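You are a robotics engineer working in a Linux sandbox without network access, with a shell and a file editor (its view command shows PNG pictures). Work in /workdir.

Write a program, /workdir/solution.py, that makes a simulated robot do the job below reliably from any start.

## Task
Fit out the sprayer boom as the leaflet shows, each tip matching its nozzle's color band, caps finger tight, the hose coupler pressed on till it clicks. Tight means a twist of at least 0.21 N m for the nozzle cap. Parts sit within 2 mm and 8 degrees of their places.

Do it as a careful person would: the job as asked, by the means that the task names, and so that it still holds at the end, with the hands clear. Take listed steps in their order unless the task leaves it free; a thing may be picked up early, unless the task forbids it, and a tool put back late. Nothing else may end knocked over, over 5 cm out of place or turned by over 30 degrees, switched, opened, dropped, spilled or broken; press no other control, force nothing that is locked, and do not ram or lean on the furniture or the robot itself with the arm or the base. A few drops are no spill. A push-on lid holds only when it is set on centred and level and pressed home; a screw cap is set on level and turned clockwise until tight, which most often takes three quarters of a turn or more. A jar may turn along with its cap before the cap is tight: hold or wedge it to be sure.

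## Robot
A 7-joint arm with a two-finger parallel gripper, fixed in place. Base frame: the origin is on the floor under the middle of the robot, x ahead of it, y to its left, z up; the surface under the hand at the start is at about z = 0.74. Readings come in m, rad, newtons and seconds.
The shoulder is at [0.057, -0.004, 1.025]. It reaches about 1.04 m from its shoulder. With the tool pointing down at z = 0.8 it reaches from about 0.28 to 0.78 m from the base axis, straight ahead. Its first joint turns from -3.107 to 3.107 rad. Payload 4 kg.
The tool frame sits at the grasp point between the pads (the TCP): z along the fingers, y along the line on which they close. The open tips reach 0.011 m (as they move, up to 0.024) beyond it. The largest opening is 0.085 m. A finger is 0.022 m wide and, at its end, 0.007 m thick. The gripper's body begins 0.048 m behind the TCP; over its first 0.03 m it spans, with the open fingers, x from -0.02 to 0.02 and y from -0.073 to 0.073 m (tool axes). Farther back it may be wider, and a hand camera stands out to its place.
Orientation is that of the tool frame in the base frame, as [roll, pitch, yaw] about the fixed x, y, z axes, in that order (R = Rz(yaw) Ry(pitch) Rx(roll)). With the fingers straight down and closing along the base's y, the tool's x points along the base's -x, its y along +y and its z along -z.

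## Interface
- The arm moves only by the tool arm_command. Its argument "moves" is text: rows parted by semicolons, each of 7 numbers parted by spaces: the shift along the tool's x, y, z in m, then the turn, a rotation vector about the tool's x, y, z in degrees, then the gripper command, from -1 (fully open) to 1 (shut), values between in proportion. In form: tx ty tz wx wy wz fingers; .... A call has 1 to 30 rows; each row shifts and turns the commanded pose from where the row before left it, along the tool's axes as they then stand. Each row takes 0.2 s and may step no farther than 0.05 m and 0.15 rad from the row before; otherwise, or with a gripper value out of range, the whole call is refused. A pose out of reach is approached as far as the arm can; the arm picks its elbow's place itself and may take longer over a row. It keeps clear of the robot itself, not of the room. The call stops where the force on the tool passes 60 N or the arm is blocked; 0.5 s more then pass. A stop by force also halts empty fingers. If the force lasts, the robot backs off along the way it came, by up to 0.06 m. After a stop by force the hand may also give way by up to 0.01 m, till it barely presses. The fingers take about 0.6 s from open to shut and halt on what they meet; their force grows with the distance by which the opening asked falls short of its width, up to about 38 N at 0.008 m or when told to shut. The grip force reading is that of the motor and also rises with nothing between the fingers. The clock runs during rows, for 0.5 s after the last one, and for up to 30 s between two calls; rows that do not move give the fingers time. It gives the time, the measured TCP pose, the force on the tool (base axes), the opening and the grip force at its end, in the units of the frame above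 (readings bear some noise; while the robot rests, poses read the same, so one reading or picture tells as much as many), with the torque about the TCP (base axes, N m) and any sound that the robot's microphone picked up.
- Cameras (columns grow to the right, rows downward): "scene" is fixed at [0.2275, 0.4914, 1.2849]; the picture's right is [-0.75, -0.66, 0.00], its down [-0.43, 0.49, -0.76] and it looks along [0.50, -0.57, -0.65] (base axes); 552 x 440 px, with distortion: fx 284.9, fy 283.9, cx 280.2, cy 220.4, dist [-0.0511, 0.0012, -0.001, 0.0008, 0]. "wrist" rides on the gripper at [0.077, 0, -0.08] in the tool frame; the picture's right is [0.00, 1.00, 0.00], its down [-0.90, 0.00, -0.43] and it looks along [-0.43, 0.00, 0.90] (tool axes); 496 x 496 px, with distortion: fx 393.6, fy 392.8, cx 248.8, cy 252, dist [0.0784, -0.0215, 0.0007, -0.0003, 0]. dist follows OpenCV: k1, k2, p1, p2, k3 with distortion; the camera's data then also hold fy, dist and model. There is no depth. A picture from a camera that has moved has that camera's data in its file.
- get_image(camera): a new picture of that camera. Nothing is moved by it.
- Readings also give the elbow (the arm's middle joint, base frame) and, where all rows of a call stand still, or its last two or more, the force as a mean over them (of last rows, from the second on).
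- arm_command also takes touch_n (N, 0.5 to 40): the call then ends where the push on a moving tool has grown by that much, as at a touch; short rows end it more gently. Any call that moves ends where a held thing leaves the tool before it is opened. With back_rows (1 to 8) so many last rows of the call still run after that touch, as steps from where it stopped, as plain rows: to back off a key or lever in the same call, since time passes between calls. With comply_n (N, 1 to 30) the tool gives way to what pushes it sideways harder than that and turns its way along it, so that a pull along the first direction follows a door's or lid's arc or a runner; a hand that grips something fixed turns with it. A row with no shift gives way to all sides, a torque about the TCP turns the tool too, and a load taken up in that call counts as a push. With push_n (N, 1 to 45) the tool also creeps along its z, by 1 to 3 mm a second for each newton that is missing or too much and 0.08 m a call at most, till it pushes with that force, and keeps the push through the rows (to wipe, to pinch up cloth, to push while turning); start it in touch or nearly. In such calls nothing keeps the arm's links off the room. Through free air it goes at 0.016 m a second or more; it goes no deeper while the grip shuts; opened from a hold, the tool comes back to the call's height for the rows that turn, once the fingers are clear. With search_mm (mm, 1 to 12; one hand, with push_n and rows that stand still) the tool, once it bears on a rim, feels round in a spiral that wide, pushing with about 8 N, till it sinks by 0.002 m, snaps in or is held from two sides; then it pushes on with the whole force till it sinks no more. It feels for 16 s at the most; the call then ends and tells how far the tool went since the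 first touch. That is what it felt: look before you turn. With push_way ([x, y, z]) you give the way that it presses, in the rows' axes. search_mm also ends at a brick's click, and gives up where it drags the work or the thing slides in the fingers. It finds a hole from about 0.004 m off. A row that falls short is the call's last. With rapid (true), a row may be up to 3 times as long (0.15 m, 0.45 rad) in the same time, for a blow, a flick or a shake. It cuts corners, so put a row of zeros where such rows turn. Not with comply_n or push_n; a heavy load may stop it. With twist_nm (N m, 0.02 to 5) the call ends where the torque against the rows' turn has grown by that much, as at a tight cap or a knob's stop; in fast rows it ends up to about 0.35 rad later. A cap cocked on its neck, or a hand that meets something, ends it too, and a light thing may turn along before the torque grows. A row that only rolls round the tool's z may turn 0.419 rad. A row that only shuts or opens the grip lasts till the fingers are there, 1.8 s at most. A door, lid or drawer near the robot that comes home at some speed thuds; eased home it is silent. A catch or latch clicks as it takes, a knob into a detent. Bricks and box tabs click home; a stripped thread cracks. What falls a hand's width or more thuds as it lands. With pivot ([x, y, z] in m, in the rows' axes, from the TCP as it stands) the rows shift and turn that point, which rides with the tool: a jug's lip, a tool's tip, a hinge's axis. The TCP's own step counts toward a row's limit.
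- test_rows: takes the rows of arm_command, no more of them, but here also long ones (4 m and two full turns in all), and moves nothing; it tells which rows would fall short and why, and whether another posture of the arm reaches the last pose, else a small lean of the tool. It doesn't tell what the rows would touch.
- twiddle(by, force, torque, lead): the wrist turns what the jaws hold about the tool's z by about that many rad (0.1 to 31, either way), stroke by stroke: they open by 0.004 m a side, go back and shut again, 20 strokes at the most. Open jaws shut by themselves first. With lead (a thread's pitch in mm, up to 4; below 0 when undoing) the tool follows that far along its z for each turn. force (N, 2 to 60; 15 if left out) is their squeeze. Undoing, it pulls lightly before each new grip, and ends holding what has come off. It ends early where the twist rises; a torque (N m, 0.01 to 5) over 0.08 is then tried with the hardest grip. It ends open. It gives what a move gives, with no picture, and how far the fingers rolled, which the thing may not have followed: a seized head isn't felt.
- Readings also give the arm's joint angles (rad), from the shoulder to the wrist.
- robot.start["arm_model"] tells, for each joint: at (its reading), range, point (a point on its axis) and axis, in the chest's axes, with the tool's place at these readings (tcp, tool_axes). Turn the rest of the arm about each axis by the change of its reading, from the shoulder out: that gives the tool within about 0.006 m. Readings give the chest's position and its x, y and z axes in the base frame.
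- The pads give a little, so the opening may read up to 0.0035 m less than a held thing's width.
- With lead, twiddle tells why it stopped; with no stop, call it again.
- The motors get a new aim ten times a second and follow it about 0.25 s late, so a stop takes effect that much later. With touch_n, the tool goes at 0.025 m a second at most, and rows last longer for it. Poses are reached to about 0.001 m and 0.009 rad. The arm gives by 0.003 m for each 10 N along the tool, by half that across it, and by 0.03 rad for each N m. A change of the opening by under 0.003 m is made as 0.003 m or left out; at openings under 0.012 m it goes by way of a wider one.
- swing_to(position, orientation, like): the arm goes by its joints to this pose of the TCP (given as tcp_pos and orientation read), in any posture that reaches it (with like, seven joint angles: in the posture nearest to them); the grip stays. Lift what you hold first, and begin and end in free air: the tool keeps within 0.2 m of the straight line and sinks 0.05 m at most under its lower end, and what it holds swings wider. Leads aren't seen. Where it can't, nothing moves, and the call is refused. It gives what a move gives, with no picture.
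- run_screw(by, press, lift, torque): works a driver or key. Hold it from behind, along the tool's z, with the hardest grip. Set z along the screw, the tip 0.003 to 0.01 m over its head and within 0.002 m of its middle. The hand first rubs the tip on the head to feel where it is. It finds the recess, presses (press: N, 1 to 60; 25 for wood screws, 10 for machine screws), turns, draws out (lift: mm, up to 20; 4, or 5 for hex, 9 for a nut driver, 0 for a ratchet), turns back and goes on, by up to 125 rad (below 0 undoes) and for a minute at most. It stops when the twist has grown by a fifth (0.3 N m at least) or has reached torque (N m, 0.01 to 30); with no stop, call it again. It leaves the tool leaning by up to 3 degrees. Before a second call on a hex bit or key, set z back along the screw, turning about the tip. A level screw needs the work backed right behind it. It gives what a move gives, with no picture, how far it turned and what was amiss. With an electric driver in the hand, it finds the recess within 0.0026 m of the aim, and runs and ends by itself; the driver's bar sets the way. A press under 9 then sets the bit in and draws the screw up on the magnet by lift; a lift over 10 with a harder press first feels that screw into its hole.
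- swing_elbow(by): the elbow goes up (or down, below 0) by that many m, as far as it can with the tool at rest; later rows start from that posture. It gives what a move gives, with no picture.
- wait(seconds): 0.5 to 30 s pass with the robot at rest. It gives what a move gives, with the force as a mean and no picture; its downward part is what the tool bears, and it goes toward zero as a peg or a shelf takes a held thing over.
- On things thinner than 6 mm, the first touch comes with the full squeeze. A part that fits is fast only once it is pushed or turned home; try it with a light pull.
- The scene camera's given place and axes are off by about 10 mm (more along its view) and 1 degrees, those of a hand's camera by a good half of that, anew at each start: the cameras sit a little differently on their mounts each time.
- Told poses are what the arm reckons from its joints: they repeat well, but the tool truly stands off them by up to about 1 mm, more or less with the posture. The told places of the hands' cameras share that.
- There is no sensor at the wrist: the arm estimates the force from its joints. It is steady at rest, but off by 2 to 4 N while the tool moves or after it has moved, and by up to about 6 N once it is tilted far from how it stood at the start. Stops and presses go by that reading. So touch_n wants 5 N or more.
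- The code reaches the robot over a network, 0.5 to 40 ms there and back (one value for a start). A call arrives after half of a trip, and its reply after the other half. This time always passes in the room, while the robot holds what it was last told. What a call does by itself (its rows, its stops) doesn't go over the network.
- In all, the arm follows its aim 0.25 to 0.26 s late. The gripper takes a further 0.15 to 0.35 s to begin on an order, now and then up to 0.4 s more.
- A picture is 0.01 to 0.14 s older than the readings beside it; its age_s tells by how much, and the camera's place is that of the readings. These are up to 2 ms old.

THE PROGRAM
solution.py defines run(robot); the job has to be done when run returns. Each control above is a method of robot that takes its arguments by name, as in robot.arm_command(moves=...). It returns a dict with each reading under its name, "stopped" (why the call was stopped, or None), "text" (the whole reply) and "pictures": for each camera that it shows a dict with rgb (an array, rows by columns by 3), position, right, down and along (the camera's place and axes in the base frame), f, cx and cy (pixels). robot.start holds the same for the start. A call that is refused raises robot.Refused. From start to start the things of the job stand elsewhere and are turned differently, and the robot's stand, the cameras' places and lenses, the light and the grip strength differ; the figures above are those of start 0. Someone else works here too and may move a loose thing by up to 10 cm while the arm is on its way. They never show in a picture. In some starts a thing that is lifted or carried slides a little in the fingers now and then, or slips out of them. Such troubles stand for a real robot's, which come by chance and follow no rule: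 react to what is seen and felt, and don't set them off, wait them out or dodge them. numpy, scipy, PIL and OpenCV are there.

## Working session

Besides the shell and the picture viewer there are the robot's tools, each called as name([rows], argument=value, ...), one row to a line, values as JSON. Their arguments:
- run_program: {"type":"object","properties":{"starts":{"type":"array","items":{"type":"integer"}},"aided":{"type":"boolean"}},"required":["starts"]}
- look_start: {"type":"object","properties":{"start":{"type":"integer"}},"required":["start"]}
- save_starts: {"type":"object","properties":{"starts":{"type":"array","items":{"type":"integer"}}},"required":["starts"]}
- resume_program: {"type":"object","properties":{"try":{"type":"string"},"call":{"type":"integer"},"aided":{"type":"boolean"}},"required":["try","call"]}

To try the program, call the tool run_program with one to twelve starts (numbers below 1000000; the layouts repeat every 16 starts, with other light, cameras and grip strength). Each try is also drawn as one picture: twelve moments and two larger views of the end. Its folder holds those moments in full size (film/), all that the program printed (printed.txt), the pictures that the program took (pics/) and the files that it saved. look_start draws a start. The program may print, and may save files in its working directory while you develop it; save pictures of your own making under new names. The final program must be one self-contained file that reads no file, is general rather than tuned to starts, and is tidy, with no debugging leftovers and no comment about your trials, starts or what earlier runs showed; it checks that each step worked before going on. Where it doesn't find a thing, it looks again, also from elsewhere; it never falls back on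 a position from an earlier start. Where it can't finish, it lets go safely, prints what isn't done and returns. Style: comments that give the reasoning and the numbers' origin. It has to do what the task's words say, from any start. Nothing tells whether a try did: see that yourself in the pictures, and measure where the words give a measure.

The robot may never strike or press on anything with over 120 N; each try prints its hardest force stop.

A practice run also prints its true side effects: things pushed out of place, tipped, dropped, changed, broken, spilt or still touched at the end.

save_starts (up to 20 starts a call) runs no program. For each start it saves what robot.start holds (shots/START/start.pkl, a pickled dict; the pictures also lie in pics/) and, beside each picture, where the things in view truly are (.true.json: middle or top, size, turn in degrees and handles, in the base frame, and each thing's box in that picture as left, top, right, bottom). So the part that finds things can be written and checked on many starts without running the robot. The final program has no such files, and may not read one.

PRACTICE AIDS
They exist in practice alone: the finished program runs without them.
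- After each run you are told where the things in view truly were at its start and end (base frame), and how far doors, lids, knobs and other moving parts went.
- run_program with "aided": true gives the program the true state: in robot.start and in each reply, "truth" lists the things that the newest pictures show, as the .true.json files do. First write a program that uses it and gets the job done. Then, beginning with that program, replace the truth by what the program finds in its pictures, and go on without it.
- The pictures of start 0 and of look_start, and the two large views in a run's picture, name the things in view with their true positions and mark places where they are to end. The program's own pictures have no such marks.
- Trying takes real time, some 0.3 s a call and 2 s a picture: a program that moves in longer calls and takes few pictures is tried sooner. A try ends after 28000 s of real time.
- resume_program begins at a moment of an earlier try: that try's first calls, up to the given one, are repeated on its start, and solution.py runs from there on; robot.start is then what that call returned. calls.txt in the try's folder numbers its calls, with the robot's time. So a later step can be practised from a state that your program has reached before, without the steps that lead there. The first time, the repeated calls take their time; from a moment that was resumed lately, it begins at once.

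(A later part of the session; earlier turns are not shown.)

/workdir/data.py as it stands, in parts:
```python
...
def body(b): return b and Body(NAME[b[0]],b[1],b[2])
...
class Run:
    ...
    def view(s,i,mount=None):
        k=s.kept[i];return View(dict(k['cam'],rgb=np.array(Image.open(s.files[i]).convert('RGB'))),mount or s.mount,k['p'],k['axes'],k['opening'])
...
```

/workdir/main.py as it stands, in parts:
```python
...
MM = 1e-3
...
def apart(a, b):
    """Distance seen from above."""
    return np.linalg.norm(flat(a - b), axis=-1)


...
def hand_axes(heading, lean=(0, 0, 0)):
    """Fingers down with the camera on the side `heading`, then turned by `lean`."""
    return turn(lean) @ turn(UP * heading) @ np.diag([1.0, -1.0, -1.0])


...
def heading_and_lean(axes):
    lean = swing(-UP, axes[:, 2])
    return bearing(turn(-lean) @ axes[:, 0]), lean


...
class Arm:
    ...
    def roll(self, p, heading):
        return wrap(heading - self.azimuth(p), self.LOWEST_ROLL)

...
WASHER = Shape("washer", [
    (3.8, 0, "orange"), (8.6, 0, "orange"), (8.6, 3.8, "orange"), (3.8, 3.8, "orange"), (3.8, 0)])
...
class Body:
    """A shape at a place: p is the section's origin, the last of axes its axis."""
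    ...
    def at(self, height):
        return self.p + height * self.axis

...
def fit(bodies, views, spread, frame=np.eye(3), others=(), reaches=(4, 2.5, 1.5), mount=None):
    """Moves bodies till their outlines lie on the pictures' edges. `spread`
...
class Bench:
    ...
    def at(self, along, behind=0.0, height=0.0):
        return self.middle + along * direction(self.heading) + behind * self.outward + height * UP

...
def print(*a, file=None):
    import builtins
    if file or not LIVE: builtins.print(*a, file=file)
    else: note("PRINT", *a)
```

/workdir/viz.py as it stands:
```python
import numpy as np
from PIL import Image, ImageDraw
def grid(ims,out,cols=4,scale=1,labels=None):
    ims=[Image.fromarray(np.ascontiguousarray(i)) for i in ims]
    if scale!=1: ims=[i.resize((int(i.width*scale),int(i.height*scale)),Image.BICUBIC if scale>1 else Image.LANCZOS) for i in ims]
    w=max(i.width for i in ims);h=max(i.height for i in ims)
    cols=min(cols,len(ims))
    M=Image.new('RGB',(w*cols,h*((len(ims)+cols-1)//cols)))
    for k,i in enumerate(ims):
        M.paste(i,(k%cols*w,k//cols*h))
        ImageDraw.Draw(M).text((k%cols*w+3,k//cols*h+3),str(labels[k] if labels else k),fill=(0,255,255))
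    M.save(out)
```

```bash
cd /workdir && cat src/60_plan.py; cat t25.py; cat t27.py; cat exp_w4.py
```

```text
# ------------------------------------------------------------------- grips

# Cross sections (z, x from, x to, y from, y to) in mm: of a finger, from the
# middle of its pad's tip edge, and of the hand with its camera, from the TCP.
FINGER = [(0, -11, 11, 0, 8), (-8, -11, 11, 0, 13), (-36, -13, 13, 0, 27), (-38, -19.5, 19.5, 0, 28),
          (-50, -20, 20, 0, 34)]
HAND = [(-28, -22, 22, -58, 58), (-46, -24, 24, -77, 77), (-75, -26, 26, -78, 78), (-83, -68, 52, -72, 72),
        (-135, -68, 102, -55, 55), (-200, -58, 102, -58, 58), (-340, -60, 60, -60, 60)]
CAMERA = [(-60, 24, 128, -38, 38), (-140, 24, 128, -54, 54)]

# Where a part is gripped, in mm: its width, the height on it, and how far
# behind the fingertips that point lies. The pads do not fit into a nozzle, so
# small parts are held by the very tips; a washer squeezes out unless they span its edge.
HOLDS = {STRAINER: (17.3, 31, 3.8), WASHER: (17.5, 1.9, 2.5), CAP: (33.6, 10.5, 6.5), COUPLER: (31.4, 19, 9),
         **{tip: (12, 9.5, 3.8) for tip in TIPS.values()}}
# The body of a fallen tip lies too near the table, so that is taken by its collar.
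FALLEN_HOLDS = {**HOLDS, **{tip: (17.6, 1.15, 3) for tip in TIPS.values()}}
HOVER = 50 * MM           # from this far above, a part or seat is in sight and out of the fingers' shadow
OFFSETS = np.array([0, 5, -5, 7.5, -7.5, 9.3, -9.3]) * MM       # of a part from the middle of the 22 mm wide pads
HEADING_STEP = 5 * DEG


def skin(sections, step):
    """Points about `step` mm apart on the first section and the sides."""
    sections = np.array(sections, float)
    points = []
    for a, b in zip(sections, sections[1:]):
        for z, x0, x1, y0, y1 in np.linspace(a, b, int((a[0] - b[0]) / (1.5 * step)) + 1, endpoint=False):
            xs, ys = (np.linspace(low, high, int((high - low) / step) + 2) for low, high in ((x0, x1), (y0, y1)))
            points += [(x, y, z) for x in xs for y in ys if z == sections[0, 0] or x in (x0, x1) or y in (y0, y1)]
    return np.array(points) * MM


@functools.lru_cache(maxsize=None)
def hand_points(opening):
    finger = skin(FINGER, 6) + [0, opening / 2, fingertip_reach(opening)]
    return np.concatenate([finger, finger * [1, -1, 1], skin(CAMERA, 18), skin(HAND, 18)])


def cheapest(options):
    return min(filter(None, options), key=lambda option: option.cost, default=None)


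class Grip:
    """A way to hold a part: with the part upright, the hand is pitched by
    `pitch`, and the gripped point lies `offset` from the pads' middle line."""

    def __init__(self, part, pitch, offset):
        self.width, height, depth = np.array((HOLDS if part.axis[2] > 0.7 else FALLEN_HOLDS)[part.shape]) * MM
        self.least_width = self.width
        self.point = np.array([offset, 0, fingertip_reach(self.width) - depth])
        axis = pitched(0, pitch).T @ UP
        self.part = Body(part.shape, self.point - height * axis, axis)      # in tool axes

    @property
    def pitch(self):
        return np.arctan2(-self.part.axis[0], -self.part.axis[2])

    def fits(self):
        """Whether the pads stay off any collar that is wider than the grip."""
        across = np.outer(np.linspace(-1, 1, 9), np.cross(self.part.axis, [0, 1, 0]))
        for radius, height in self.part.shape.section:
            if 2 * radius > self.width + MM:
                chord = self.part.at(height) + across * np.sqrt(radius ** 2 - self.width ** 2 / 4)
                if np.any((abs(chord[:, 0]) < 12 * MM) & (chord[:, 2] < fingertip_reach(self.width) + 0.8 * MM)):
                    return False
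        return True

    def pose(self, body, heading):
        """The tool's pose when the part is where `body` is."""
        axes = body.carried().axes @ pitched(heading, self.pitch)
        return body.p - axes @ self.part.p, axes

    def shut_on(self, part):
        """Notes where the part truly is in tool axes; shutting centres it between the pads."""
        self.part = Body(part.shape, part.p * [1, 0, 1], part.axis * [1, 0, 1])


class RoughGrip:
    """Holds a lying part askew or by its ends, where there is no room for a
    proper grip. It may turn between the pads, so it is only laid down elsewhere."""

    def __init__(self, part, pitch, offset, skew):
        length, radius = part.shape.height, part.shape.radius
        self.width = round(length * abs(np.sin(skew)) + 2 * radius * abs(np.cos(skew)), 4)
        self.least_width, self.pitch, self.skew = min(length, radius), pitch, skew
        self.point = np.array([offset, 0, fingertip_reach(self.least_width) - radius / 2])
        axis = pitched(skew, pitch)[0]
        self.part = Body(part.shape, self.point - length / 2 * axis, axis)

    def pose(self, body, heading):
        axes = pitched(heading + self.skew, self.pitch)
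        return body.middle - axes @ self.point, axes

    def shut_on(self, _part):
        """Laying the part down needs no more exact place."""


class Stance:
    """The hand at a part: where it takes it or lets it go, `lift` above its place."""

    def __init__(self, grip, body, heading, opening, lift, cost):
        self.grip, self.body, self.heading = grip, body, heading
        self.opening, self.lift, self.cost = opening, lift, cost

    def pose(self, above=0.0):
        p, axes = self.grip.pose(self.body, self.heading)
        return p + (self.lift + above) * UP, axes


Transfer = collections.namedtuple("Transfer", "cost take give")


class Planner:
    """Chooses grips that the arm can reach and that keep the hand off everything
    else. A cost of 1 weighs as much as leaning the hand by 15 degrees."""

    def __init__(self, arm, bench, mount):
        self.arm, self.bench, self.mount = arm, bench, mount
        self.failed = []      # poses from which a part could not be taken

    def stances(self, grip, body, giving=False, seat=None, without=()):
        """For each heading, clockwise through the wrist's range, a stance or None.
        The hand stays as much higher as its pads need to clear the table or the
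        `seat`; only when `giving` may that be more than a trifle."""
        arm, bench = self.arm, self.bench
        floor = bench.floor(body.middle, below=body.bottom + 3 * MM)
        blocks = bench.blocks([body, *without])
        blocks = blocks[blocks[:, 6] > floor + MM]
        own = apart(blocks[:, :3], seat.p) < 3 * MM if seat else np.zeros(len(blocks), bool)
        blocks, below = blocks[~own], blocks[own]
        if body.lying:
            headings = bearing(body.axis) + np.array([0, np.pi])        # the pads close level
        else:
            headings = arm.azimuth(body.p) + np.arange(36, -36, -1) * HEADING_STEP
        for heading in headings:
            p, axes = grip.pose(body, heading)
            ease = min(arm.ease(p, axes), arm.ease(p + HOVER * UP, axes))
            shut = p + hand_points(grip.least_width) @ axes.T
            lift = max(0, floor + 0.1 * MM - shut[:, 2].min())
            if ease < 0 or lift > (8 if giving else 1) * MM:
                yield None
                continue
            lift = (below[:, 6] + 0.2 * MM - shut[:, 2:])[bench.beside(shut, below) < 0.5 * MM].max(initial=lift)
            eye = p + axes @ self.mount.place + HOVER * UP
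            hidden = not giving and any(other.hides(eye, body.middle[None])[0] for other in bench.near(body.p, [body]))
            likeness = sum(ramp(np.linalg.norm(p - q) / 0.03 + np.linalg.norm(axes - turned), 1.5, 0)
                           for q, turned in self.failed)
            cost = (1.5 * (1 - ease) + 2 * hidden + 2 * likeness + lift / (3 * MM)
                    + 0.1 * abs(arm.roll(p, heading_and_lean(axes)[0])))
            options = []
            # A narrower opening is the last resort in a tight place.
            for spare, penalty in ((12 * MM, 0), (7 * MM, 0.6), (4 * MM, 1.5)):
                gap = bench.clearance(p + lift * UP + hand_points(grip.width + spare) @ axes.T, blocks)
                if gap > 0:
                    tight = 3 * ramp(gap, 10 * MM, 0) ** 2 + 2 * ramp(gap, 2 * MM, 0)
                    options.append(Stance(grip, body, heading, grip.width + spare, lift, cost + penalty + tight))
                if not -4 * MM < gap < 6 * MM:
                    break
            yield cheapest(options)

    def grips(self, part, goal):
        """The grips that serve both attitudes, with their costs. The hand leans
        by 55 degrees at most: beyond that its body meets the table."""
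        tilts = np.array([angle_between(UP, body.axis) for body in (part, goal)])
        for offset in OFFSETS:
            cost = (abs(offset) / (8 * MM)) ** 3
            for pitch, side in itertools.product(tilts.mean() + np.arange(-55, 56, 5) * DEG, (-1, 1)):
                grip, lean = Grip(part, side * pitch, offset), abs(pitch - tilts).max()
                if pitch > -side * DEG and lean < 56 * DEG and grip.fits():
                    yield cost + lean / (15 * DEG), grip
            if part.lying and abs(goal.axis[2]) < 0.3:
                for pitch, skew in itertools.product(np.arange(-40, 41, 10) * DEG, np.arange(0, 180, 15) * DEG):
                    yield 2 + cost + abs(pitch) / (15 * DEG) + abs(np.sin(2 * skew)), RoughGrip(part, pitch, offset, skew)

    def transfer(self, part, goals, seat=None, without=()):
        """The easiest Transfer of a part to one of some goals of the same slope, or None."""
        best = None
        for cost, grip in sorted(self.grips(part, goals[0]), key=lambda entry: entry[0]) if goals else ():
            if best and cost > best.cost:
                break
            if part.lying and not any(self.stances(grip, part, without=without)):       # quick to rule out
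                continue
            give = cheapest(stance for goal in goals for stance in self.stances(grip, goal, True, seat, [part, *without]))
            if give and (not best or cost + give.cost < best.cost):
                take = cheapest(self.stances(grip, part, without=without))
                best = cheapest([best, take and Transfer(cost + take.cost + give.cost, take, give)])
        return best

    def free_spots(self):
        """Places on the table before the boom, the roomiest and easiest to reach first."""
        bench = self.bench
        spots = table_grid(bench.at(0, -0.14), (0.2, 0.06), 0.02, bench.table, bench.heading).reshape(-1, 3)
        room = np.minimum(bench.beside(spots, bench.blocks()).min(axis=1), 0.09)
        order = np.argsort(0.1 * abs(apart(spots, self.arm.shoulder) - 0.5) - room)
        chosen = []
        for spot in spots[order][room[order] > 0.035]:
            if all(apart(spot, other) > 0.07 for other in chosen):
                chosen.append(spot)
        return chosen[:3]

    @staticmethod
    def rests(shape, spot, slope):
        """A part on a spot, with its axis climbing by `slope` degrees, pointing all ways."""
        for yaw in range(0, 1 if slope == 90 else 360, 30):
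            rest = Body(shape, spot, direction(yaw * DEG, slope * DEG))
            rest.p += flat(spot - rest.middle) + (spot[2] - rest.bottom) * UP
            yield rest

    def put_away(self, grip):
        """A stance that stands the held part on a free spot, else lays it there, or None."""
        shape = grip.part.shape
        for slope, spot in itertools.product((90, LYING_SLOPE[shape]), self.free_spots()):
            stance = cheapest(stance for rest in self.rests(shape, spot, slope)
                              for stance in self.stances(grip, rest, giving=True))
            if stance:
                return stance
        return None

    def detour(self, part, goal, seat):
        """A Transfer to a free spot, or None. There the part is stood on its
        foot; else, if it is squat, let go at a slant from which it rights
        itself; else laid down so that it can be taken anew."""
        for slope in [90] + [65] * (part.shape not in (STRAINER, COUPLER)) + [LYING_SLOPE[part.shape]]:
            rests = [rest for spot in self.free_spots() for rest in self.rests(part.shape, spot, slope)]
            if slope < 45 and part.shape in (STRAINER, COUPLER):
                onward = filter(None, (self.transfer(rest, [goal], seat, [part]) for rest in rests))
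                rests = [transfer.take.body for transfer in sorted(onward, key=lambda transfer: transfer.cost)[:6]]
            transfer = self.transfer(part, rests)
            if transfer:
                return transfer
        return None

    def direct(self, part, goal, seat):
        """A Transfer straight to a seat, or None."""
        if part.axis[2] < 0.99 and part.shape not in (STRAINER, COUPLER):
            return None       # a squat part's attitude shows too vaguely for that
        # Off a flat top a washer can only be taken plumb. Where the hand has to
        # lean to reach the nozzle, the washer leans with it and goes in edge first.
        slopes = (90, 78, 66) if part.shape is WASHER else (90,)
        inward = self.arm.azimuth(goal.p) + np.pi
        goals = (Body(part.shape, goal.p, direction(inward, slope * DEG)) for slope in slopes)
        return next(filter(None, (self.transfer(part, [goal], seat) for goal in goals)), None)

    def stroke(self, cap, nozzle):
        """The run of stances for the best clockwise stroke on a cap."""
        runs = []
        for pitch in np.array([0, -10, 10, -20, 20, -28, 28, -35]) * DEG:
            stances = self.stances(Grip(cap, pitch, 0), cap, True, nozzle)
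            groups = itertools.groupby(stances, lambda stance: bool(stance) and stance.cost < 2.2)
            runs += [list(run) for usable, run in groups if usable]
        if not runs:
            raise Trouble("there is no room to turn the cap")
        return max(runs, key=lambda run: len(run) / (1 + abs(run[0].grip.pitch) / (30 * DEG)))
from data import *
n=0;Y=[]
for d in sorted(os.listdir('runs')):
    if d<sys.argv[1] or not os.path.exists(f'runs/{d}/kept.pkl'): continue
    try: kept,_=pickle.load(open(f'runs/{d}/kept.pkl','rb'))
    except Exception: continue
    for i,k in enumerate(kept[:-1]):
        if k.get('held') and k['held'][0]==sys.argv[2] and k['truth'] and not kept[i+1].get('held'):
            w=[t for t in k['truth'] if sys.argv[2].split()[-1] in t['name'] and t['centre'][2]>.84]
            if not w: continue
            c=np.array(w[0]['centre']);n+=1
            near=lambda ks,name,r=.03:[t for q in ks for t in q['truth'] or [] if name in t['name'] and apart(np.array(t['centre']),c)<r]
            a=near(kept[i+1:i+4],sys.argv[2].split()[-1]);s0=near([k],'strainer');s1=near(kept[i+1:i+4],'strainer')
            dy=a and int((a[0]['yaw']-w[0]['yaw']+180)%360-180);ds=s0 and s1 and int((s1[0]['yaw']-s0[0]['yaw']+180)%360-180)
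            if not a or a[0]['centre'][2]!=.824 or a[0]['tilt']>2: print(d,i,c,w[0]['tilt'],w[0]['yaw'],a and (a[0]['centre'],a[0]['tilt'],dy),s1 and (s1[0]['centre'],ds))
            else: Y.append((dy,ds))
print(n,' '.join(f'{a}/{b}' for a,b in Y).replace('/[]',''))
from data import *
from multiprocessing import Pool
def one(n):
    r=Run(n);out=[]
    for s in r.stash:
        if s['tag']=='seated' and s['more'][1][0]=='washer':
            i=s['n']-1;k=r.kept[i];k0=r.kept[i-1]
            if k['who'][0]!='check_seated' or not k0['held']: continue
            v=r.view(i);seat,w=body(s['more'][0]),body(s['more'][1])
            fit([seat],[v],[1,1,0,0,0,0]);w.p=at_height(seat.p,w.p[2]);q=fit([w],[v],[1,1,0,0,0,0],others=[seat])
            g=lambda kk:[t for t in kk['truth'] if 'washer' in t['name'] and apart(np.array(t['centre']),seat.p)<.02]
            a,b=g(k0),g(k)
            if a and b and q>.6: out.append([*((w.p-seat.p)*[1,1,0]@k['axes'])[:2]/MM,(b[0]['yaw']-a[0]['yaw']+180)%360-180])
    return out
if __name__=='__main__':
    R=np.array(sum(Pool(2).map(one,[d for d in sorted(os.listdir('runs')) if d[:3] in sys.argv[1:]]),[]))
    print(len(R),R.mean(0),R.std(0));print(np.sort(R[:,1]));print(np.sort(np.hypot(*(R[:,:2]-R[:,:2].mean(0)).T)));print(R[abs(R[:,2])>6])

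def run(robot):
    import builtins
    F = Fitter(robot); F.survey(); arm, B = F.arm, F.bench; F.planner = P = Planner(arm, B, F.mount)
    rng = np.random.default_rng(); out = []
    def truth(name, p):
        return [t for t in robot.get_image(camera="wrist")["truth"] if t["name"] == name and apart(np.array(t["centre"]), p) < 0.03]
    for colour in COLOURS:
        seat = B.nozzles[colour]; v = VARIANTS[rng.integers(len(VARIANTS))]
        HOLDS[WASHER] = (17.5, 1.9, v.get("depth", 2.2))
        for shape in [STRAINER] * v.get("strainer", 1) + [WASHER]:
            step = Step(shape, seat)
            for _ in range(2):
                try:
                    step.stance = F.fetch(step)
                    if shape is WASHER: step.stance.lift += v.get("up", 0) * MM
                    F.set_on(step)
                    if shape is WASHER:
                        if v.get("off"): arm.move(arm.aim_p + v["off"] * MM * direction(rng.uniform(0, 7)))
                        if v.get("down"): arm.move(arm.aim_p - v["down"] * MM * UP)
                        a = truth("sealing washer", seat.p); fz = arm.force[2]
                        for w in v.get("open", []): arm.set_opening(w * MM)
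                    F.let_go(step.stance.opening)
                    if shape is WASHER:
                        b = truth("sealing washer", seat.p)
                        res = "ok" if b and b[0]["centre"][2] < .8255 else "ASKEW" if b else "GONE"
                        note("W", v["name"], res, colour, round(step.stance.grip.pitch / DEG), [((np.array(t["centre"]) * 1e3 - at_height(seat.p.round(2) * 1e3, 830)).round().astype(int).tolist(), t["tilt"], t["yaw"]) for t in a + b], fz)
                        out.append(NOTES[-1])
                    break
                except Trouble as e:
                    note("TROUBLE", e); F.free_hand(step); F.lost.clear()
                    if not B.parts(shape): break
    builtins.print(*[" ".join(o.split()[1:3]) for o in out], sep=";")
    F.travel(at_height(arm.shoulder + 0.4 * direction(-1.58), 1.1), hand_axes(-1.58))
VARIANTS = [dict(name="H", up=2, off=0.6), dict(name="N", up=2, off=0.6, strainer=0)]
```

```bash
cd /workdir && cat data.py && cat lg.sh && ls runs | cut -c1-3 | uniq -c | tr '\n' ' ' && d=$(ls runs | grep ^042 | head -1) && grep -n -A12 "the washer on the red" runs/$d/log.txt | head -30; grep -n "STOCK" src/50_bench.py
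```

```text
import pickle,glob,os,json,time,sys,types
from main import *
import main
from viz import grid
from PIL import Image
np.set_printoptions(suppress=True,precision=2,linewidth=200)
SH={'nozzle strainer':STRAINER,'sealing washer':WASHER,'nozzle cap':CAP,'hose coupler':COUPLER,**{f'{c} spray tip':TIPS[c] for c in COLOURS}}
NAME={s.name:s for s in [*SH.values(),*NOZZLES.values(),INLET]}
def body(b): return b and Body(NAME[b[0]],b[1],b[2])
SHOULDER=np.array([.057,-.004,1.025])
class Run:
    def __init__(s,name):
        s.dir='runs/'+name;s.kept,s.stash=pickle.load(open(s.dir+'/kept.pkl','rb'))
        s.files=sorted(glob.glob(s.dir+'/pics/*_wrist.png'),key=lambda f:int(os.path.basename(f).split('_')[0]));s.files=s.files[len(s.files)-len(s.kept):] if len(s.files)>len(s.kept) else s.files
        m=(s.stash or s.kept)[-1]['mount'];s.mount=Mount(*m[:2]);s.mount.gains=m[2]
    def view(s,i,mount=None):
        k=s.kept[i];return View(dict(k['cam'],rgb=np.array(Image.open(s.files[i]).convert('RGB'))),mount or s.mount,k['p'],k['axes'],k['opening'])
    def truth(s,idx): return list({(t['name'],tuple(np.round(t['centre'],2))):t for i in idx for t in s.kept[i]['truth'] or []}.values())
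def bench_of(st):
    d=st['bench'];B=Bench(d['middle'],bearing(d['outward'])+np.pi/2,SHOULDER);B.middle=d['middle']
    B.nozzles={k:body(v) for k,v in d['nozzles'].items()};B.inlet=body(d['inlet']);B.leaflet=d['leaflet'];B.rack=d['rack']
    B.loose=[body(b) for b in d['loose']];B.fitted=[body(b) for b in d['fitted']]
    if B.inlet: B.model_boom()
    return B
def fake_arm():
    return Arm(types.SimpleNamespace(start=pickle.load(open('shots/0/start.pkl','rb'))))
def crop(v,bodies,half=None,size=300,others=(),gam=1,dots=True):
    b=bodies[0];c3=b.at(b.shape.section[:,1].min()/2+b.shape.section[:,1].max()/2);c=v.project(c3[None])[0]
    half=(half or 30*MM)*v.focal[0]/np.linalg.norm(c3-v.eye);k=size/2/half
    g=np.stack(np.meshgrid(np.arange(size),np.arange(size)),-1)/k+c-half
    im=np.ascontiguousarray((255*(np.clip(v.sample(g,how=cv2.INTER_CUBIC),0,255)/255)**gam).astype(np.uint8))
    for b,col in zip(bodies if dots else [],[(0,255,255),(255,0,255),(0,255,0),(255,255,0)]):
        P,T,pa=b.outline(v.eye,others);P=b.p+P@b.axes.T
        for u in (v.project(P[v.sees(P)])-c+half)*k: cv2.circle(im,tuple(int(round(x)) for x in u),1 if size>250 else 0,col,-1)
    return im
from builtins import print
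for d in "$@"; do echo "== $d"; grep -E "^the |^TROUBLE|^PRINT (Giv|The)|detour" runs/$d/log.txt | sed -E 's/^the ([a-z]+ )?([a-z]{3})[a-z]* on the ([a-z]).*pitch (-?[0-9]+).*/\2>\3\4/; s/^TROUBLE (the (red |blue |yellow )?[a-z]+ )?/!/; s/ detour.*/det/; s/is not where it was seen/moved/; s/Not done.*//; s/lies where it cannot be taken/NOGRIP/; s/is not between the pads/pads/; s/has slid in the fingers/slid/; s/no .* is to be seen/UNSEEN/; s/is not [io]n (its|the) .*/notin/; s/stood askew/askew/; s/did not go onto its seat/noseat/; s/met something.*/met/; s/PRINT The boom.*/DONE/' | uniq -c | sed -E 's/^ *1 //; s/^ *([0-9]+) /\1x/' | tr '\n' ' ' | cut -c1-1500; echo; done
      1 002       1 003       2 005       8 006       8 007       1 008       1 009       1 010       1 011       1 012       1 013       1 014       1 015       1 016       3 017       4 018       1 019       8 020       1 021       1 022       1 023       1 024       1 025       8 026       4 027      12 028       1 029       1 030       1 031       1 032       1 033       4 034       1 035       1 036       1 037       4 038      12 039       4 040      12 041      12 042       1 043       1 044       3 045       1 046      12 047 57:the washer on the red nozzle cost 0.310 pitch 0 off 0.000 [0.4762 0.2518 0.7664] 0.044 0.267 lift 0.800
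58-  relocate 24 washer 0.891 [-0.3079 -0.2606  0.    ]
59-   settle 1 [-0.1298 -0.1951 -0.2538]
60-  opening 17.300 12.400 [-0.2278 -0.0023  0.2545]
61-  held 0.795 [-0.7703 -0.0791  0.    ]
62-  relocate 25 red nozzle 0.782 [0.0712 0.1481 0.    ]
63-   settle 2 [ 0.1748 -0.0201  0.214 ]
64-  set True [0.0142 0.1213 0.787 ] [0.9 0.8 0.5]
65-  sits 26 1 0.822 [-0.077  -0.1659  0.    ]
66-the red tip on the red nozzle cost 0.000 pitch 0 off 0.000 [ 0.3562 -0.0518  0.7394] 0.000 0.000 lift 0.000
67-  relocate 27 red tip 1.000 [-0.2831 -0.1396  0.    ]
68-   settle 4 [-0.1151  0.0533 -0.2738]
69-  opening 12.000 19.800 [-0.0737 -0.048   0.2742]
21:STOCK = {**{tip: 1 for tip in TIPS.values()}, WASHER: 3, CAP: 3, COUPLER: 1, STRAINER: 3}
```

```bash
cd /workdir && cat > t28.py <<'E'
from data import *
import re
from multiprocessing import Pool
num=lambda s:[float(x) for x in re.findall(r'-?\d+\.?\d*(?:e-?\d+)?',s)]
def one(n):
    r=Run(n);out=[];L=open(r.dir+'/log.txt').read().split('\n')
    for j,l in enumerate(L):
        m=re.match(r'  relocate (\d+) (\w+) nozzle',l)
        if not m: continue
        i=int(m[1]);k0=r.kept[i]
        if not k0['held'] or k0['held'][0]!='washer' or i+1>=len(r.kept): continue
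        st=[x for x in L[j:j+4] if x.startswith('  set True')]
        if not st: continue
        k=r.kept[i+1];e=np.array(num(st[0])[:3]);h=num(L[j-1])[1:3]
        seat=body(k0['bench']['nozzles'][m[2]]);v=r.view(i+1)
        fit([seat],[v],[1,1,0,0,0,0]);w=Body(WASHER,seat.at(-6*MM));q=fit([w],[v],[1,1,0,0,0,0],others=[seat])
        g=lambda kk:[t for t in kk['truth'] or [] if 'washer' in t['name'] and apart(np.array(t['centre']),seat.p)<.02]
        a,b=g(k0),g(k)
        if not a: continue
        kick=(b[0]['yaw']-a[0]['yaw']+180)%360-180 if b else 999
        bad=not b or b[0]['centre'][2]!=.824 or b[0]['tilt']>2
        A=hand_axes(heading_and_lean(k['axes'])[0])
        out.append([*(e*[1,1,0]@A)[:2],e[2],*h,*((w.p-seat.p)*[1,1,0]@A)[:2]/MM,a[0]['tilt'],k0['opening']/MM,kick,bad])
    return out
if __name__=='__main__':
    R=np.array(sum(Pool(2).map(one,[d for d in sorted(os.listdir('runs')) if d[:3] in sys.argv[1:]]),[]))
    an=(abs(R[:,-2])>4)|(R[:,-1]>0)
    print('ex ey ez hx hy restx resty tilt opening kick bad');print(R[an]);G=R[~an]
    print(len(G),G.mean(0),G.std(0),sep='\n');print(np.corrcoef(G[:,:7].T))
E
OMP_NUM_THREADS=1 python t28.py 039 040 041 042
```

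```text
ex ey ez hx hy restx resty tilt opening kick bad
[[ -0.15   0.1   -0.83   0.47   0.05   0.     0.     2.    17.     2.     1.  ]
 [  0.18  -0.15   0.35   0.15   0.05   0.     0.     2.    17.2  999.     1.  ]
 [  0.03   0.23   0.35   0.09  -0.08   0.     0.     1.    17.1  999.     1.  ]
 [ -0.24  -0.33  -0.5    0.43   0.02   0.     0.     1.    17.1  999.     1.  ]
 [  0.21  -0.29  -0.81  -0.1   -0.07   0.     0.     1.    17.1    0.     1.  ]
 [ -0.64  -0.01  -0.87   0.11   0.08   0.     0.     1.    17.1  999.     1.  ]
 [ -0.18  -0.2   -0.22  -0.45   0.05   0.     0.     2.    17.1  999.     1.  ]
 [ -0.1    0.19  -0.94  -0.06  -0.08   0.     0.     1.    17.3  999.     1.  ]
 [  0.15  -0.1   -0.73  -0.38  -0.     0.     0.     1.    17.3  999.     1.  ]
 [ -0.11  -0.09  -1.1   -0.28   0.02   0.     0.     1.    17.     4.     1.  ]
 [  0.25   0.49  -0.63  -0.64   0.13   0.     0.     1.    17.     1.     1.  ]
 [  0.11  -0.08  -0.11  -0.34  -0.06   0.     0.     0.    17.3  999.     1.  ]
 [  0.4    0.29  -0.2    0.25   0.07   0.     0.     2.    17.3  999.     1.  ]
 [  0.13   0.12  -0.64  -0.18   0.05   0.     0.     2.    17.2    1.     1.  ]
 [ -0.28   0.37  -0.19   0.68   0.04   0.     0.     2.    17.3   22.     0.  ]
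 [  0.22   0.01   0.18  -0.06   0.06   0.     0.     1.    17.2   23.     1.  ]
 [ -0.14   0.28  -0.99  -0.38   0.01   0.     0.     2.    17.2   -5.     1.  ]
 [  0.02  -0.04  -0.63  -0.33   0.06   0.     0.     2.    17.3   21.     1.  ]
 [  0.31  -0.08  -0.05  -0.55  -0.1   -0.55   0.57   1.    17.1   51.     1.  ]
 [ -0.28  -0.21   0.82  -0.37  -0.06   0.03   0.16   2.    16.8   12.     0.  ]
 [ -0.03   0.12   0.75  -0.4   -0.12   0.     0.     1.    17.6  999.     1.  ]
 [ -0.01   0.32   0.91  -0.21  -0.13  -0.44   0.41   2.    17.3  -14.     0.  ]
 [ -0.03  -0.2    0.14  -0.43  -0.08  -0.1   -0.13   3.    17.2    5.     0.  ]
 [ -0.2    0.1    0.37  -0.33  -0.09   0.6    0.96   2.    17.2   17.     1.  ]
 [ -0.24   0.09   0.69  -0.4   -0.05   0.14  -0.38   1.    17.3    7.     0.  ]
 [ -0.21   0.13   0.52  -0.35   0.11   0.24  -0.43   2.    17.3   -9.     0.  ]
 [  0.23  -0.17   1.1   -0.21  -0.1   -0.46   0.29   1.    17.3  -48.     1.  ]
 [ -0.05   0.13   0.3   -0.02  -0.08  -0.51   0.11 180.    15.2   -2.     1.  ]
 [ -0.17  -0.14   0.4   -0.    -0.11  -0.68  -0.4    1.    17.2    5.     0.  ]
 [ -0.    -0.17   0.43  -0.68  -0.11  -0.11  -0.28   2.    17.2    6.     0.  ]
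 [  0.53  -0.11   1.33  -0.35  -0.09   0.09  -0.28   1.    17.2    5.     0.  ]
 [  0.29   0.09   0.84  -0.67  -0.17  -0.94   0.08   1.    17.2  -11.     0.  ]
 [  0.22  -0.31   0.39  -0.07  -0.04  -0.01  -0.54   1.    17.3   13.     0.  ]
 [  0.38  -0.23   0.97  -0.41  -0.01   0.     0.     2.    17.5  -34.     1.  ]]
68
[-0.01  0.02  0.49 -0.22 -0.02  0.04  0.11  1.46 17.22  1.37  0.  ]
[0.21 0.18 0.44 0.34 0.07 0.28 0.27 0.86 0.4  2.21 0.  ]
[[ 1.   -0.14  0.26 -0.03 -0.07  0.31 -0.16]
 [-0.14  1.   -0.11 -0.01  0.09 -0.04  0.54]
 [ 0.26 -0.11  1.   -0.06 -0.32  0.12 -0.02]
 [-0.03 -0.01 -0.06  1.   -0.02  0.21 -0.2 ]
 [-0.07  0.09 -0.32 -0.02  1.   -0.08 -0.19]
 [ 0.31 -0.04  0.12  0.21 -0.08  1.   -0.03]
 [-0.16  0.54 -0.02 -0.2  -0.19 -0.03  1.  ]]
```

```bash
cd /workdir && python -c "import mujoco; print(mujoco.__version__)"; cat exp_w6.py; cat t24.py
```

```text
3.10.0

def run(robot):
    F = Fitter(robot); F.survey(); arm, B = F.arm, F.bench; F.planner = P = Planner(arm, B, F.mount)
    rng = np.random.default_rng()
    def truth(p):
        T = [t for t in robot.get_image(camera="wrist")["truth"] if apart(np.array(t["centre"]), p) < 0.03]
        return [next((t for t in T if n in t["name"]), None) for n in ("washer", "strainer")]
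    def report(tag, a, b, p):
        d = [int((y["yaw"] - x["yaw"] + 180) % 360 - 180) if x and y else None for x, y in zip(a, b)]; w = b[0]
        note(tag, d, w and (np.round((w["centre"] - p) / MM).astype(int).tolist(), w["tilt"]), b[1] and b[1]["centre"][2], a[0] and a[0]["tilt"])
    for colour in COLOURS:
        seat = B.nozzles[colour]
        for shape in (STRAINER, WASHER):
            step = Step(shape, seat)
            for _ in range(2):
                try:
                    others = []
                    if shape is WASHER:
                        part = B.parts(WASHER)[0]; g = Grip(part, 0, 0); F.take(cheapest(P.stances(g, part)))
                        st = P.put_away(g); F.travel(*st.pose(6 * MM)); a = truth(st.body.p); F.let_go(st.opening); b = truth(st.body.p)
                        report("TAB", a, b, st.body.p)
                        if not b[0]: break
                        others = B.parts(WASHER); B.loose = [x for x in B.loose if x.shape is not WASHER] + [st.body]
                    try: step.stance = F.fetch(step)
                    finally: B.loose += others
                    F.set_on(step)
                    if shape is WASHER:
                        a = [next((t for t in KEPT[-1]["truth"] if n in t["name"] and apart(np.array(t["centre"]), seat.p) < .03), None) for n in ("washer", "strainer")]
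                    F.let_go(step.stance.opening)
                    if shape is WASHER: report(f"NOZ {round(step.stance.grip.pitch / DEG)}", a, truth(seat.p), seat.p)
                    break
                except Trouble as e:
                    note("TROUBLE", e); F.free_hand(step); F.lost.clear()
                    if not B.parts(shape): break
    F.travel(at_height(arm.shoulder + 0.3 * direction(0.9), 1.15), hand_axes(0.9))
from data import *
# crops round a place: t24.py run x y z half idx...
r=Run(sys.argv[1]);p=np.array(list(map(float,sys.argv[2:5])));half=float(sys.argv[5])*MM
ims=[]
for i in map(int,sys.argv[6:]):
    im=crop(r.view(i),[Body(WASHER,p)],half=half,size=300,dots=False);cv2.putText(im,str(i),(4,14),0,.5,(0,255,255));ims.append(im)
while len(ims)%4: ims.append(ims[0]*0)
Image.fromarray(np.vstack([np.hstack(ims[k:k+4]) for k in range(0,len(ims),4)])).save('v/c.png')
```

```bash
cd /workdir && cat > mock.py <<'E'
import mujoco,numpy as np,sys
from scipy.spatial.transform import Rotation as R
from multiprocessing import Pool
def ring(n,ri,ro,z0,z1,k=1):
    return ''.join(f'<geom type="box" size="{(ro-ri)/2e3} {k*ro*np.tan(np.pi/n)/1e3} {(z1-z0)/2e3}" pos="{(ro+ri)/2e3*np.cos(a)} {(ro+ri)/2e3*np.sin(a)} {(z0+z1)/2e3}" euler="0 0 {np.degrees(a)}"/>' for a in np.arange(n)*2*np.pi/n)
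def model(n,m,dt,tc):
    return mujoco.MjModel.from_xml_string(f'''<mujoco><option timestep="{dt}" cone="elliptic" impratio="10" integrator="implicitfast"/><default><geom solref="{tc} 1" solimp="0.95 0.99 0.001" friction="0.6" condim="4"/></default><worldbody>
    {ring(m,9.4,12,-8,0)}{ring(m,6.5,12,-40,-8)}
    <body pos="0 0 -0.007"><freejoint/><geom type="cylinder" size="0.00865 0.001"/><geom type="cylinder" size="0.0052 0.015" pos="0 0 -0.016"/></body>
    <body pos="0 0 0.003"><freejoint/>{ring(n,3.8,8.55,-2,2)}</body></worldbody></mujoco>''')
def trial(a):
    n,m,dt,tc,off,tilt,h=a;M=model(n,m,dt,tc);D=mujoco.MjData(M);rng=np.random.default_rng(1);out=[]
    for _ in range(100):
        mujoco.mj_resetData(M,D);an,bn=rng.uniform(0,7,2)
        D.qpos[7:10]=[off*np.cos(an)/1e3,off*np.sin(an)/1e3,(2+h+8.6*np.sin(np.radians(tilt)))/1e3]
        D.qpos[10:14]=np.roll((R.from_rotvec(np.radians(tilt)*np.array([np.cos(bn),np.sin(bn),0]))*R.from_rotvec([0,0,rng.uniform(0,7)])).as_quat(),1)
        v=0
        for _ in range(int(.3/dt)): mujoco.mj_step(M,D);v=max(v,np.linalg.norm(D.qvel[6:9]))
        out.append([v>.6,abs(D.qpos[9]+.004)>.001,D.qpos[2]>-.005])
    return a,np.mean(out,0)
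if __name__=='__main__':
    for r in Pool(2).imap(trial,[(n,m,.002,.004,off,tilt,1) for n,m in((12,12),(16,16),(12,16)) for off in(.2,.5,.7) for tilt in(1.5,8)]): print(*r)
E
OMP_NUM_THREADS=1 python mock.py
```

```text
(12, 12, 0.002, 0.004, 0.2, 1.5, 1) [0. 0. 0.]
(12, 12, 0.002, 0.004, 0.2, 8, 1) [0. 0. 0.]
(12, 12, 0.002, 0.004, 0.5, 1.5, 1) [0. 0. 0.]
(12, 12, 0.002, 0.004, 0.5, 8, 1) [0. 0. 0.]
(12, 12, 0.002, 0.004, 0.7, 1.5, 1) [0. 0. 0.]
(12, 12, 0.002, 0.004, 0.7, 8, 1) [0. 0. 0.]
(16, 16, 0.002, 0.004, 0.2, 1.5, 1) [0. 0. 0.]
(16, 16, 0.002, 0.004, 0.2, 8, 1) [0. 0. 0.]
(16, 16, 0.002, 0.004, 0.5, 1.5, 1) [0. 0. 0.]
(16, 16, 0.002, 0.004, 0.5, 8, 1) [0. 0. 0.]
(16, 16, 0.002, 0.004, 0.7, 1.5, 1) [0. 0. 0.]
(16, 16, 0.002, 0.004, 0.7, 8, 1) [0. 0. 0.]
(12, 16, 0.002, 0.004, 0.2, 1.5, 1) [0. 0. 0.]
(12, 16, 0.002, 0.004, 0.2, 8, 1) [0. 0. 0.]
(12, 16, 0.002, 0.004, 0.5, 1.5, 1) [0. 0. 0.]
(12, 16, 0.002, 0.004, 0.5, 8, 1) [0. 0. 0.]
(12, 16, 0.002, 0.004, 0.7, 1.5, 1) [0. 0. 0.]
(12, 16, 0.002, 0.004, 0.7, 8, 1) [0. 0. 0.]
```

```bash
cd /workdir && python - <<'E'
s=open('mock.py').read()
s=s.replace("[(n,m,.002,.004,off,tilt,1) for n,m in((12,12),(16,16),(12,16)) for off in(.2,.5,.7) for tilt in(1.5,8)]","[(n,m,.002,tc,off,1.5,1) for n,m in((8,12),(12,12),(16,16)) for tc in (.004,.01,.02) for off in(.3,.9,1.3)]")
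open('mock.py','w').write(s)
E
OMP_NUM_THREADS=1 python mock.py
```

```text
(8, 12, 0.002, 0.004, 0.3, 1.5, 1) [0.   0.16 0.  ]
(8, 12, 0.002, 0.004, 0.9, 1.5, 1) [0.   0.74 0.  ]
(8, 12, 0.002, 0.004, 1.3, 1.5, 1) [0.   0.99 0.  ]
(8, 12, 0.002, 0.01, 0.3, 1.5, 1) [0. 0. 0.]
(8, 12, 0.002, 0.01, 0.9, 1.5, 1) [0.   0.77 0.  ]
(8, 12, 0.002, 0.01, 1.3, 1.5, 1) [0.   0.98 0.  ]
(8, 12, 0.002, 0.02, 0.3, 1.5, 1) [0. 0. 0.]
(8, 12, 0.002, 0.02, 0.9, 1.5, 1) [0. 0. 0.]
(8, 12, 0.002, 0.02, 1.3, 1.5, 1) [0.   0.17 0.  ]
(12, 12, 0.002, 0.004, 0.3, 1.5, 1) [0. 0. 0.]
(12, 12, 0.002, 0.004, 0.9, 1.5, 1) [0. 0. 0.]
(12, 12, 0.002, 0.004, 1.3, 1.5, 1) [0.   0.11 0.  ]
(12, 12, 0.002, 0.01, 0.3, 1.5, 1) [0. 0. 0.]
(12, 12, 0.002, 0.01, 0.9, 1.5, 1) [0. 0. 0.]
(12, 12, 0.002, 0.01, 1.3, 1.5, 1) [0. 0. 0.]
(12, 12, 0.002, 0.02, 0.3, 1.5, 1) [0. 0. 0.]
(12, 12, 0.002, 0.02, 0.9, 1.5, 1) [0. 0. 0.]
(12, 12, 0.002, 0.02, 1.3, 1.5, 1) [0. 0. 0.]
(16, 16, 0.002, 0.004, 0.3, 1.5, 1) [0. 0. 0.]
(16, 16, 0.002, 0.004, 0.9, 1.5, 1) [0. 0. 0.]
(16, 16, 0.002, 0.004, 1.3, 1.5, 1) [0.   0.01 0.  ]
(16, 16, 0.002, 0.01, 0.3, 1.5, 1) [0. 0. 0.]
(16, 16, 0.002, 0.01, 0.9, 1.5, 1) [0. 0. 0.]
(16, 16, 0.002, 0.01, 1.3, 1.5, 1) [0. 0. 0.]
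(16, 16, 0.002, 0.02, 0.3, 1.5, 1) [0. 0. 0.]
(16, 16, 0.002, 0.02, 0.9, 1.5, 1) [0. 0. 0.]
(16, 16, 0.002, 0.02, 1.3, 1.5, 1) [0. 0. 0.]
```

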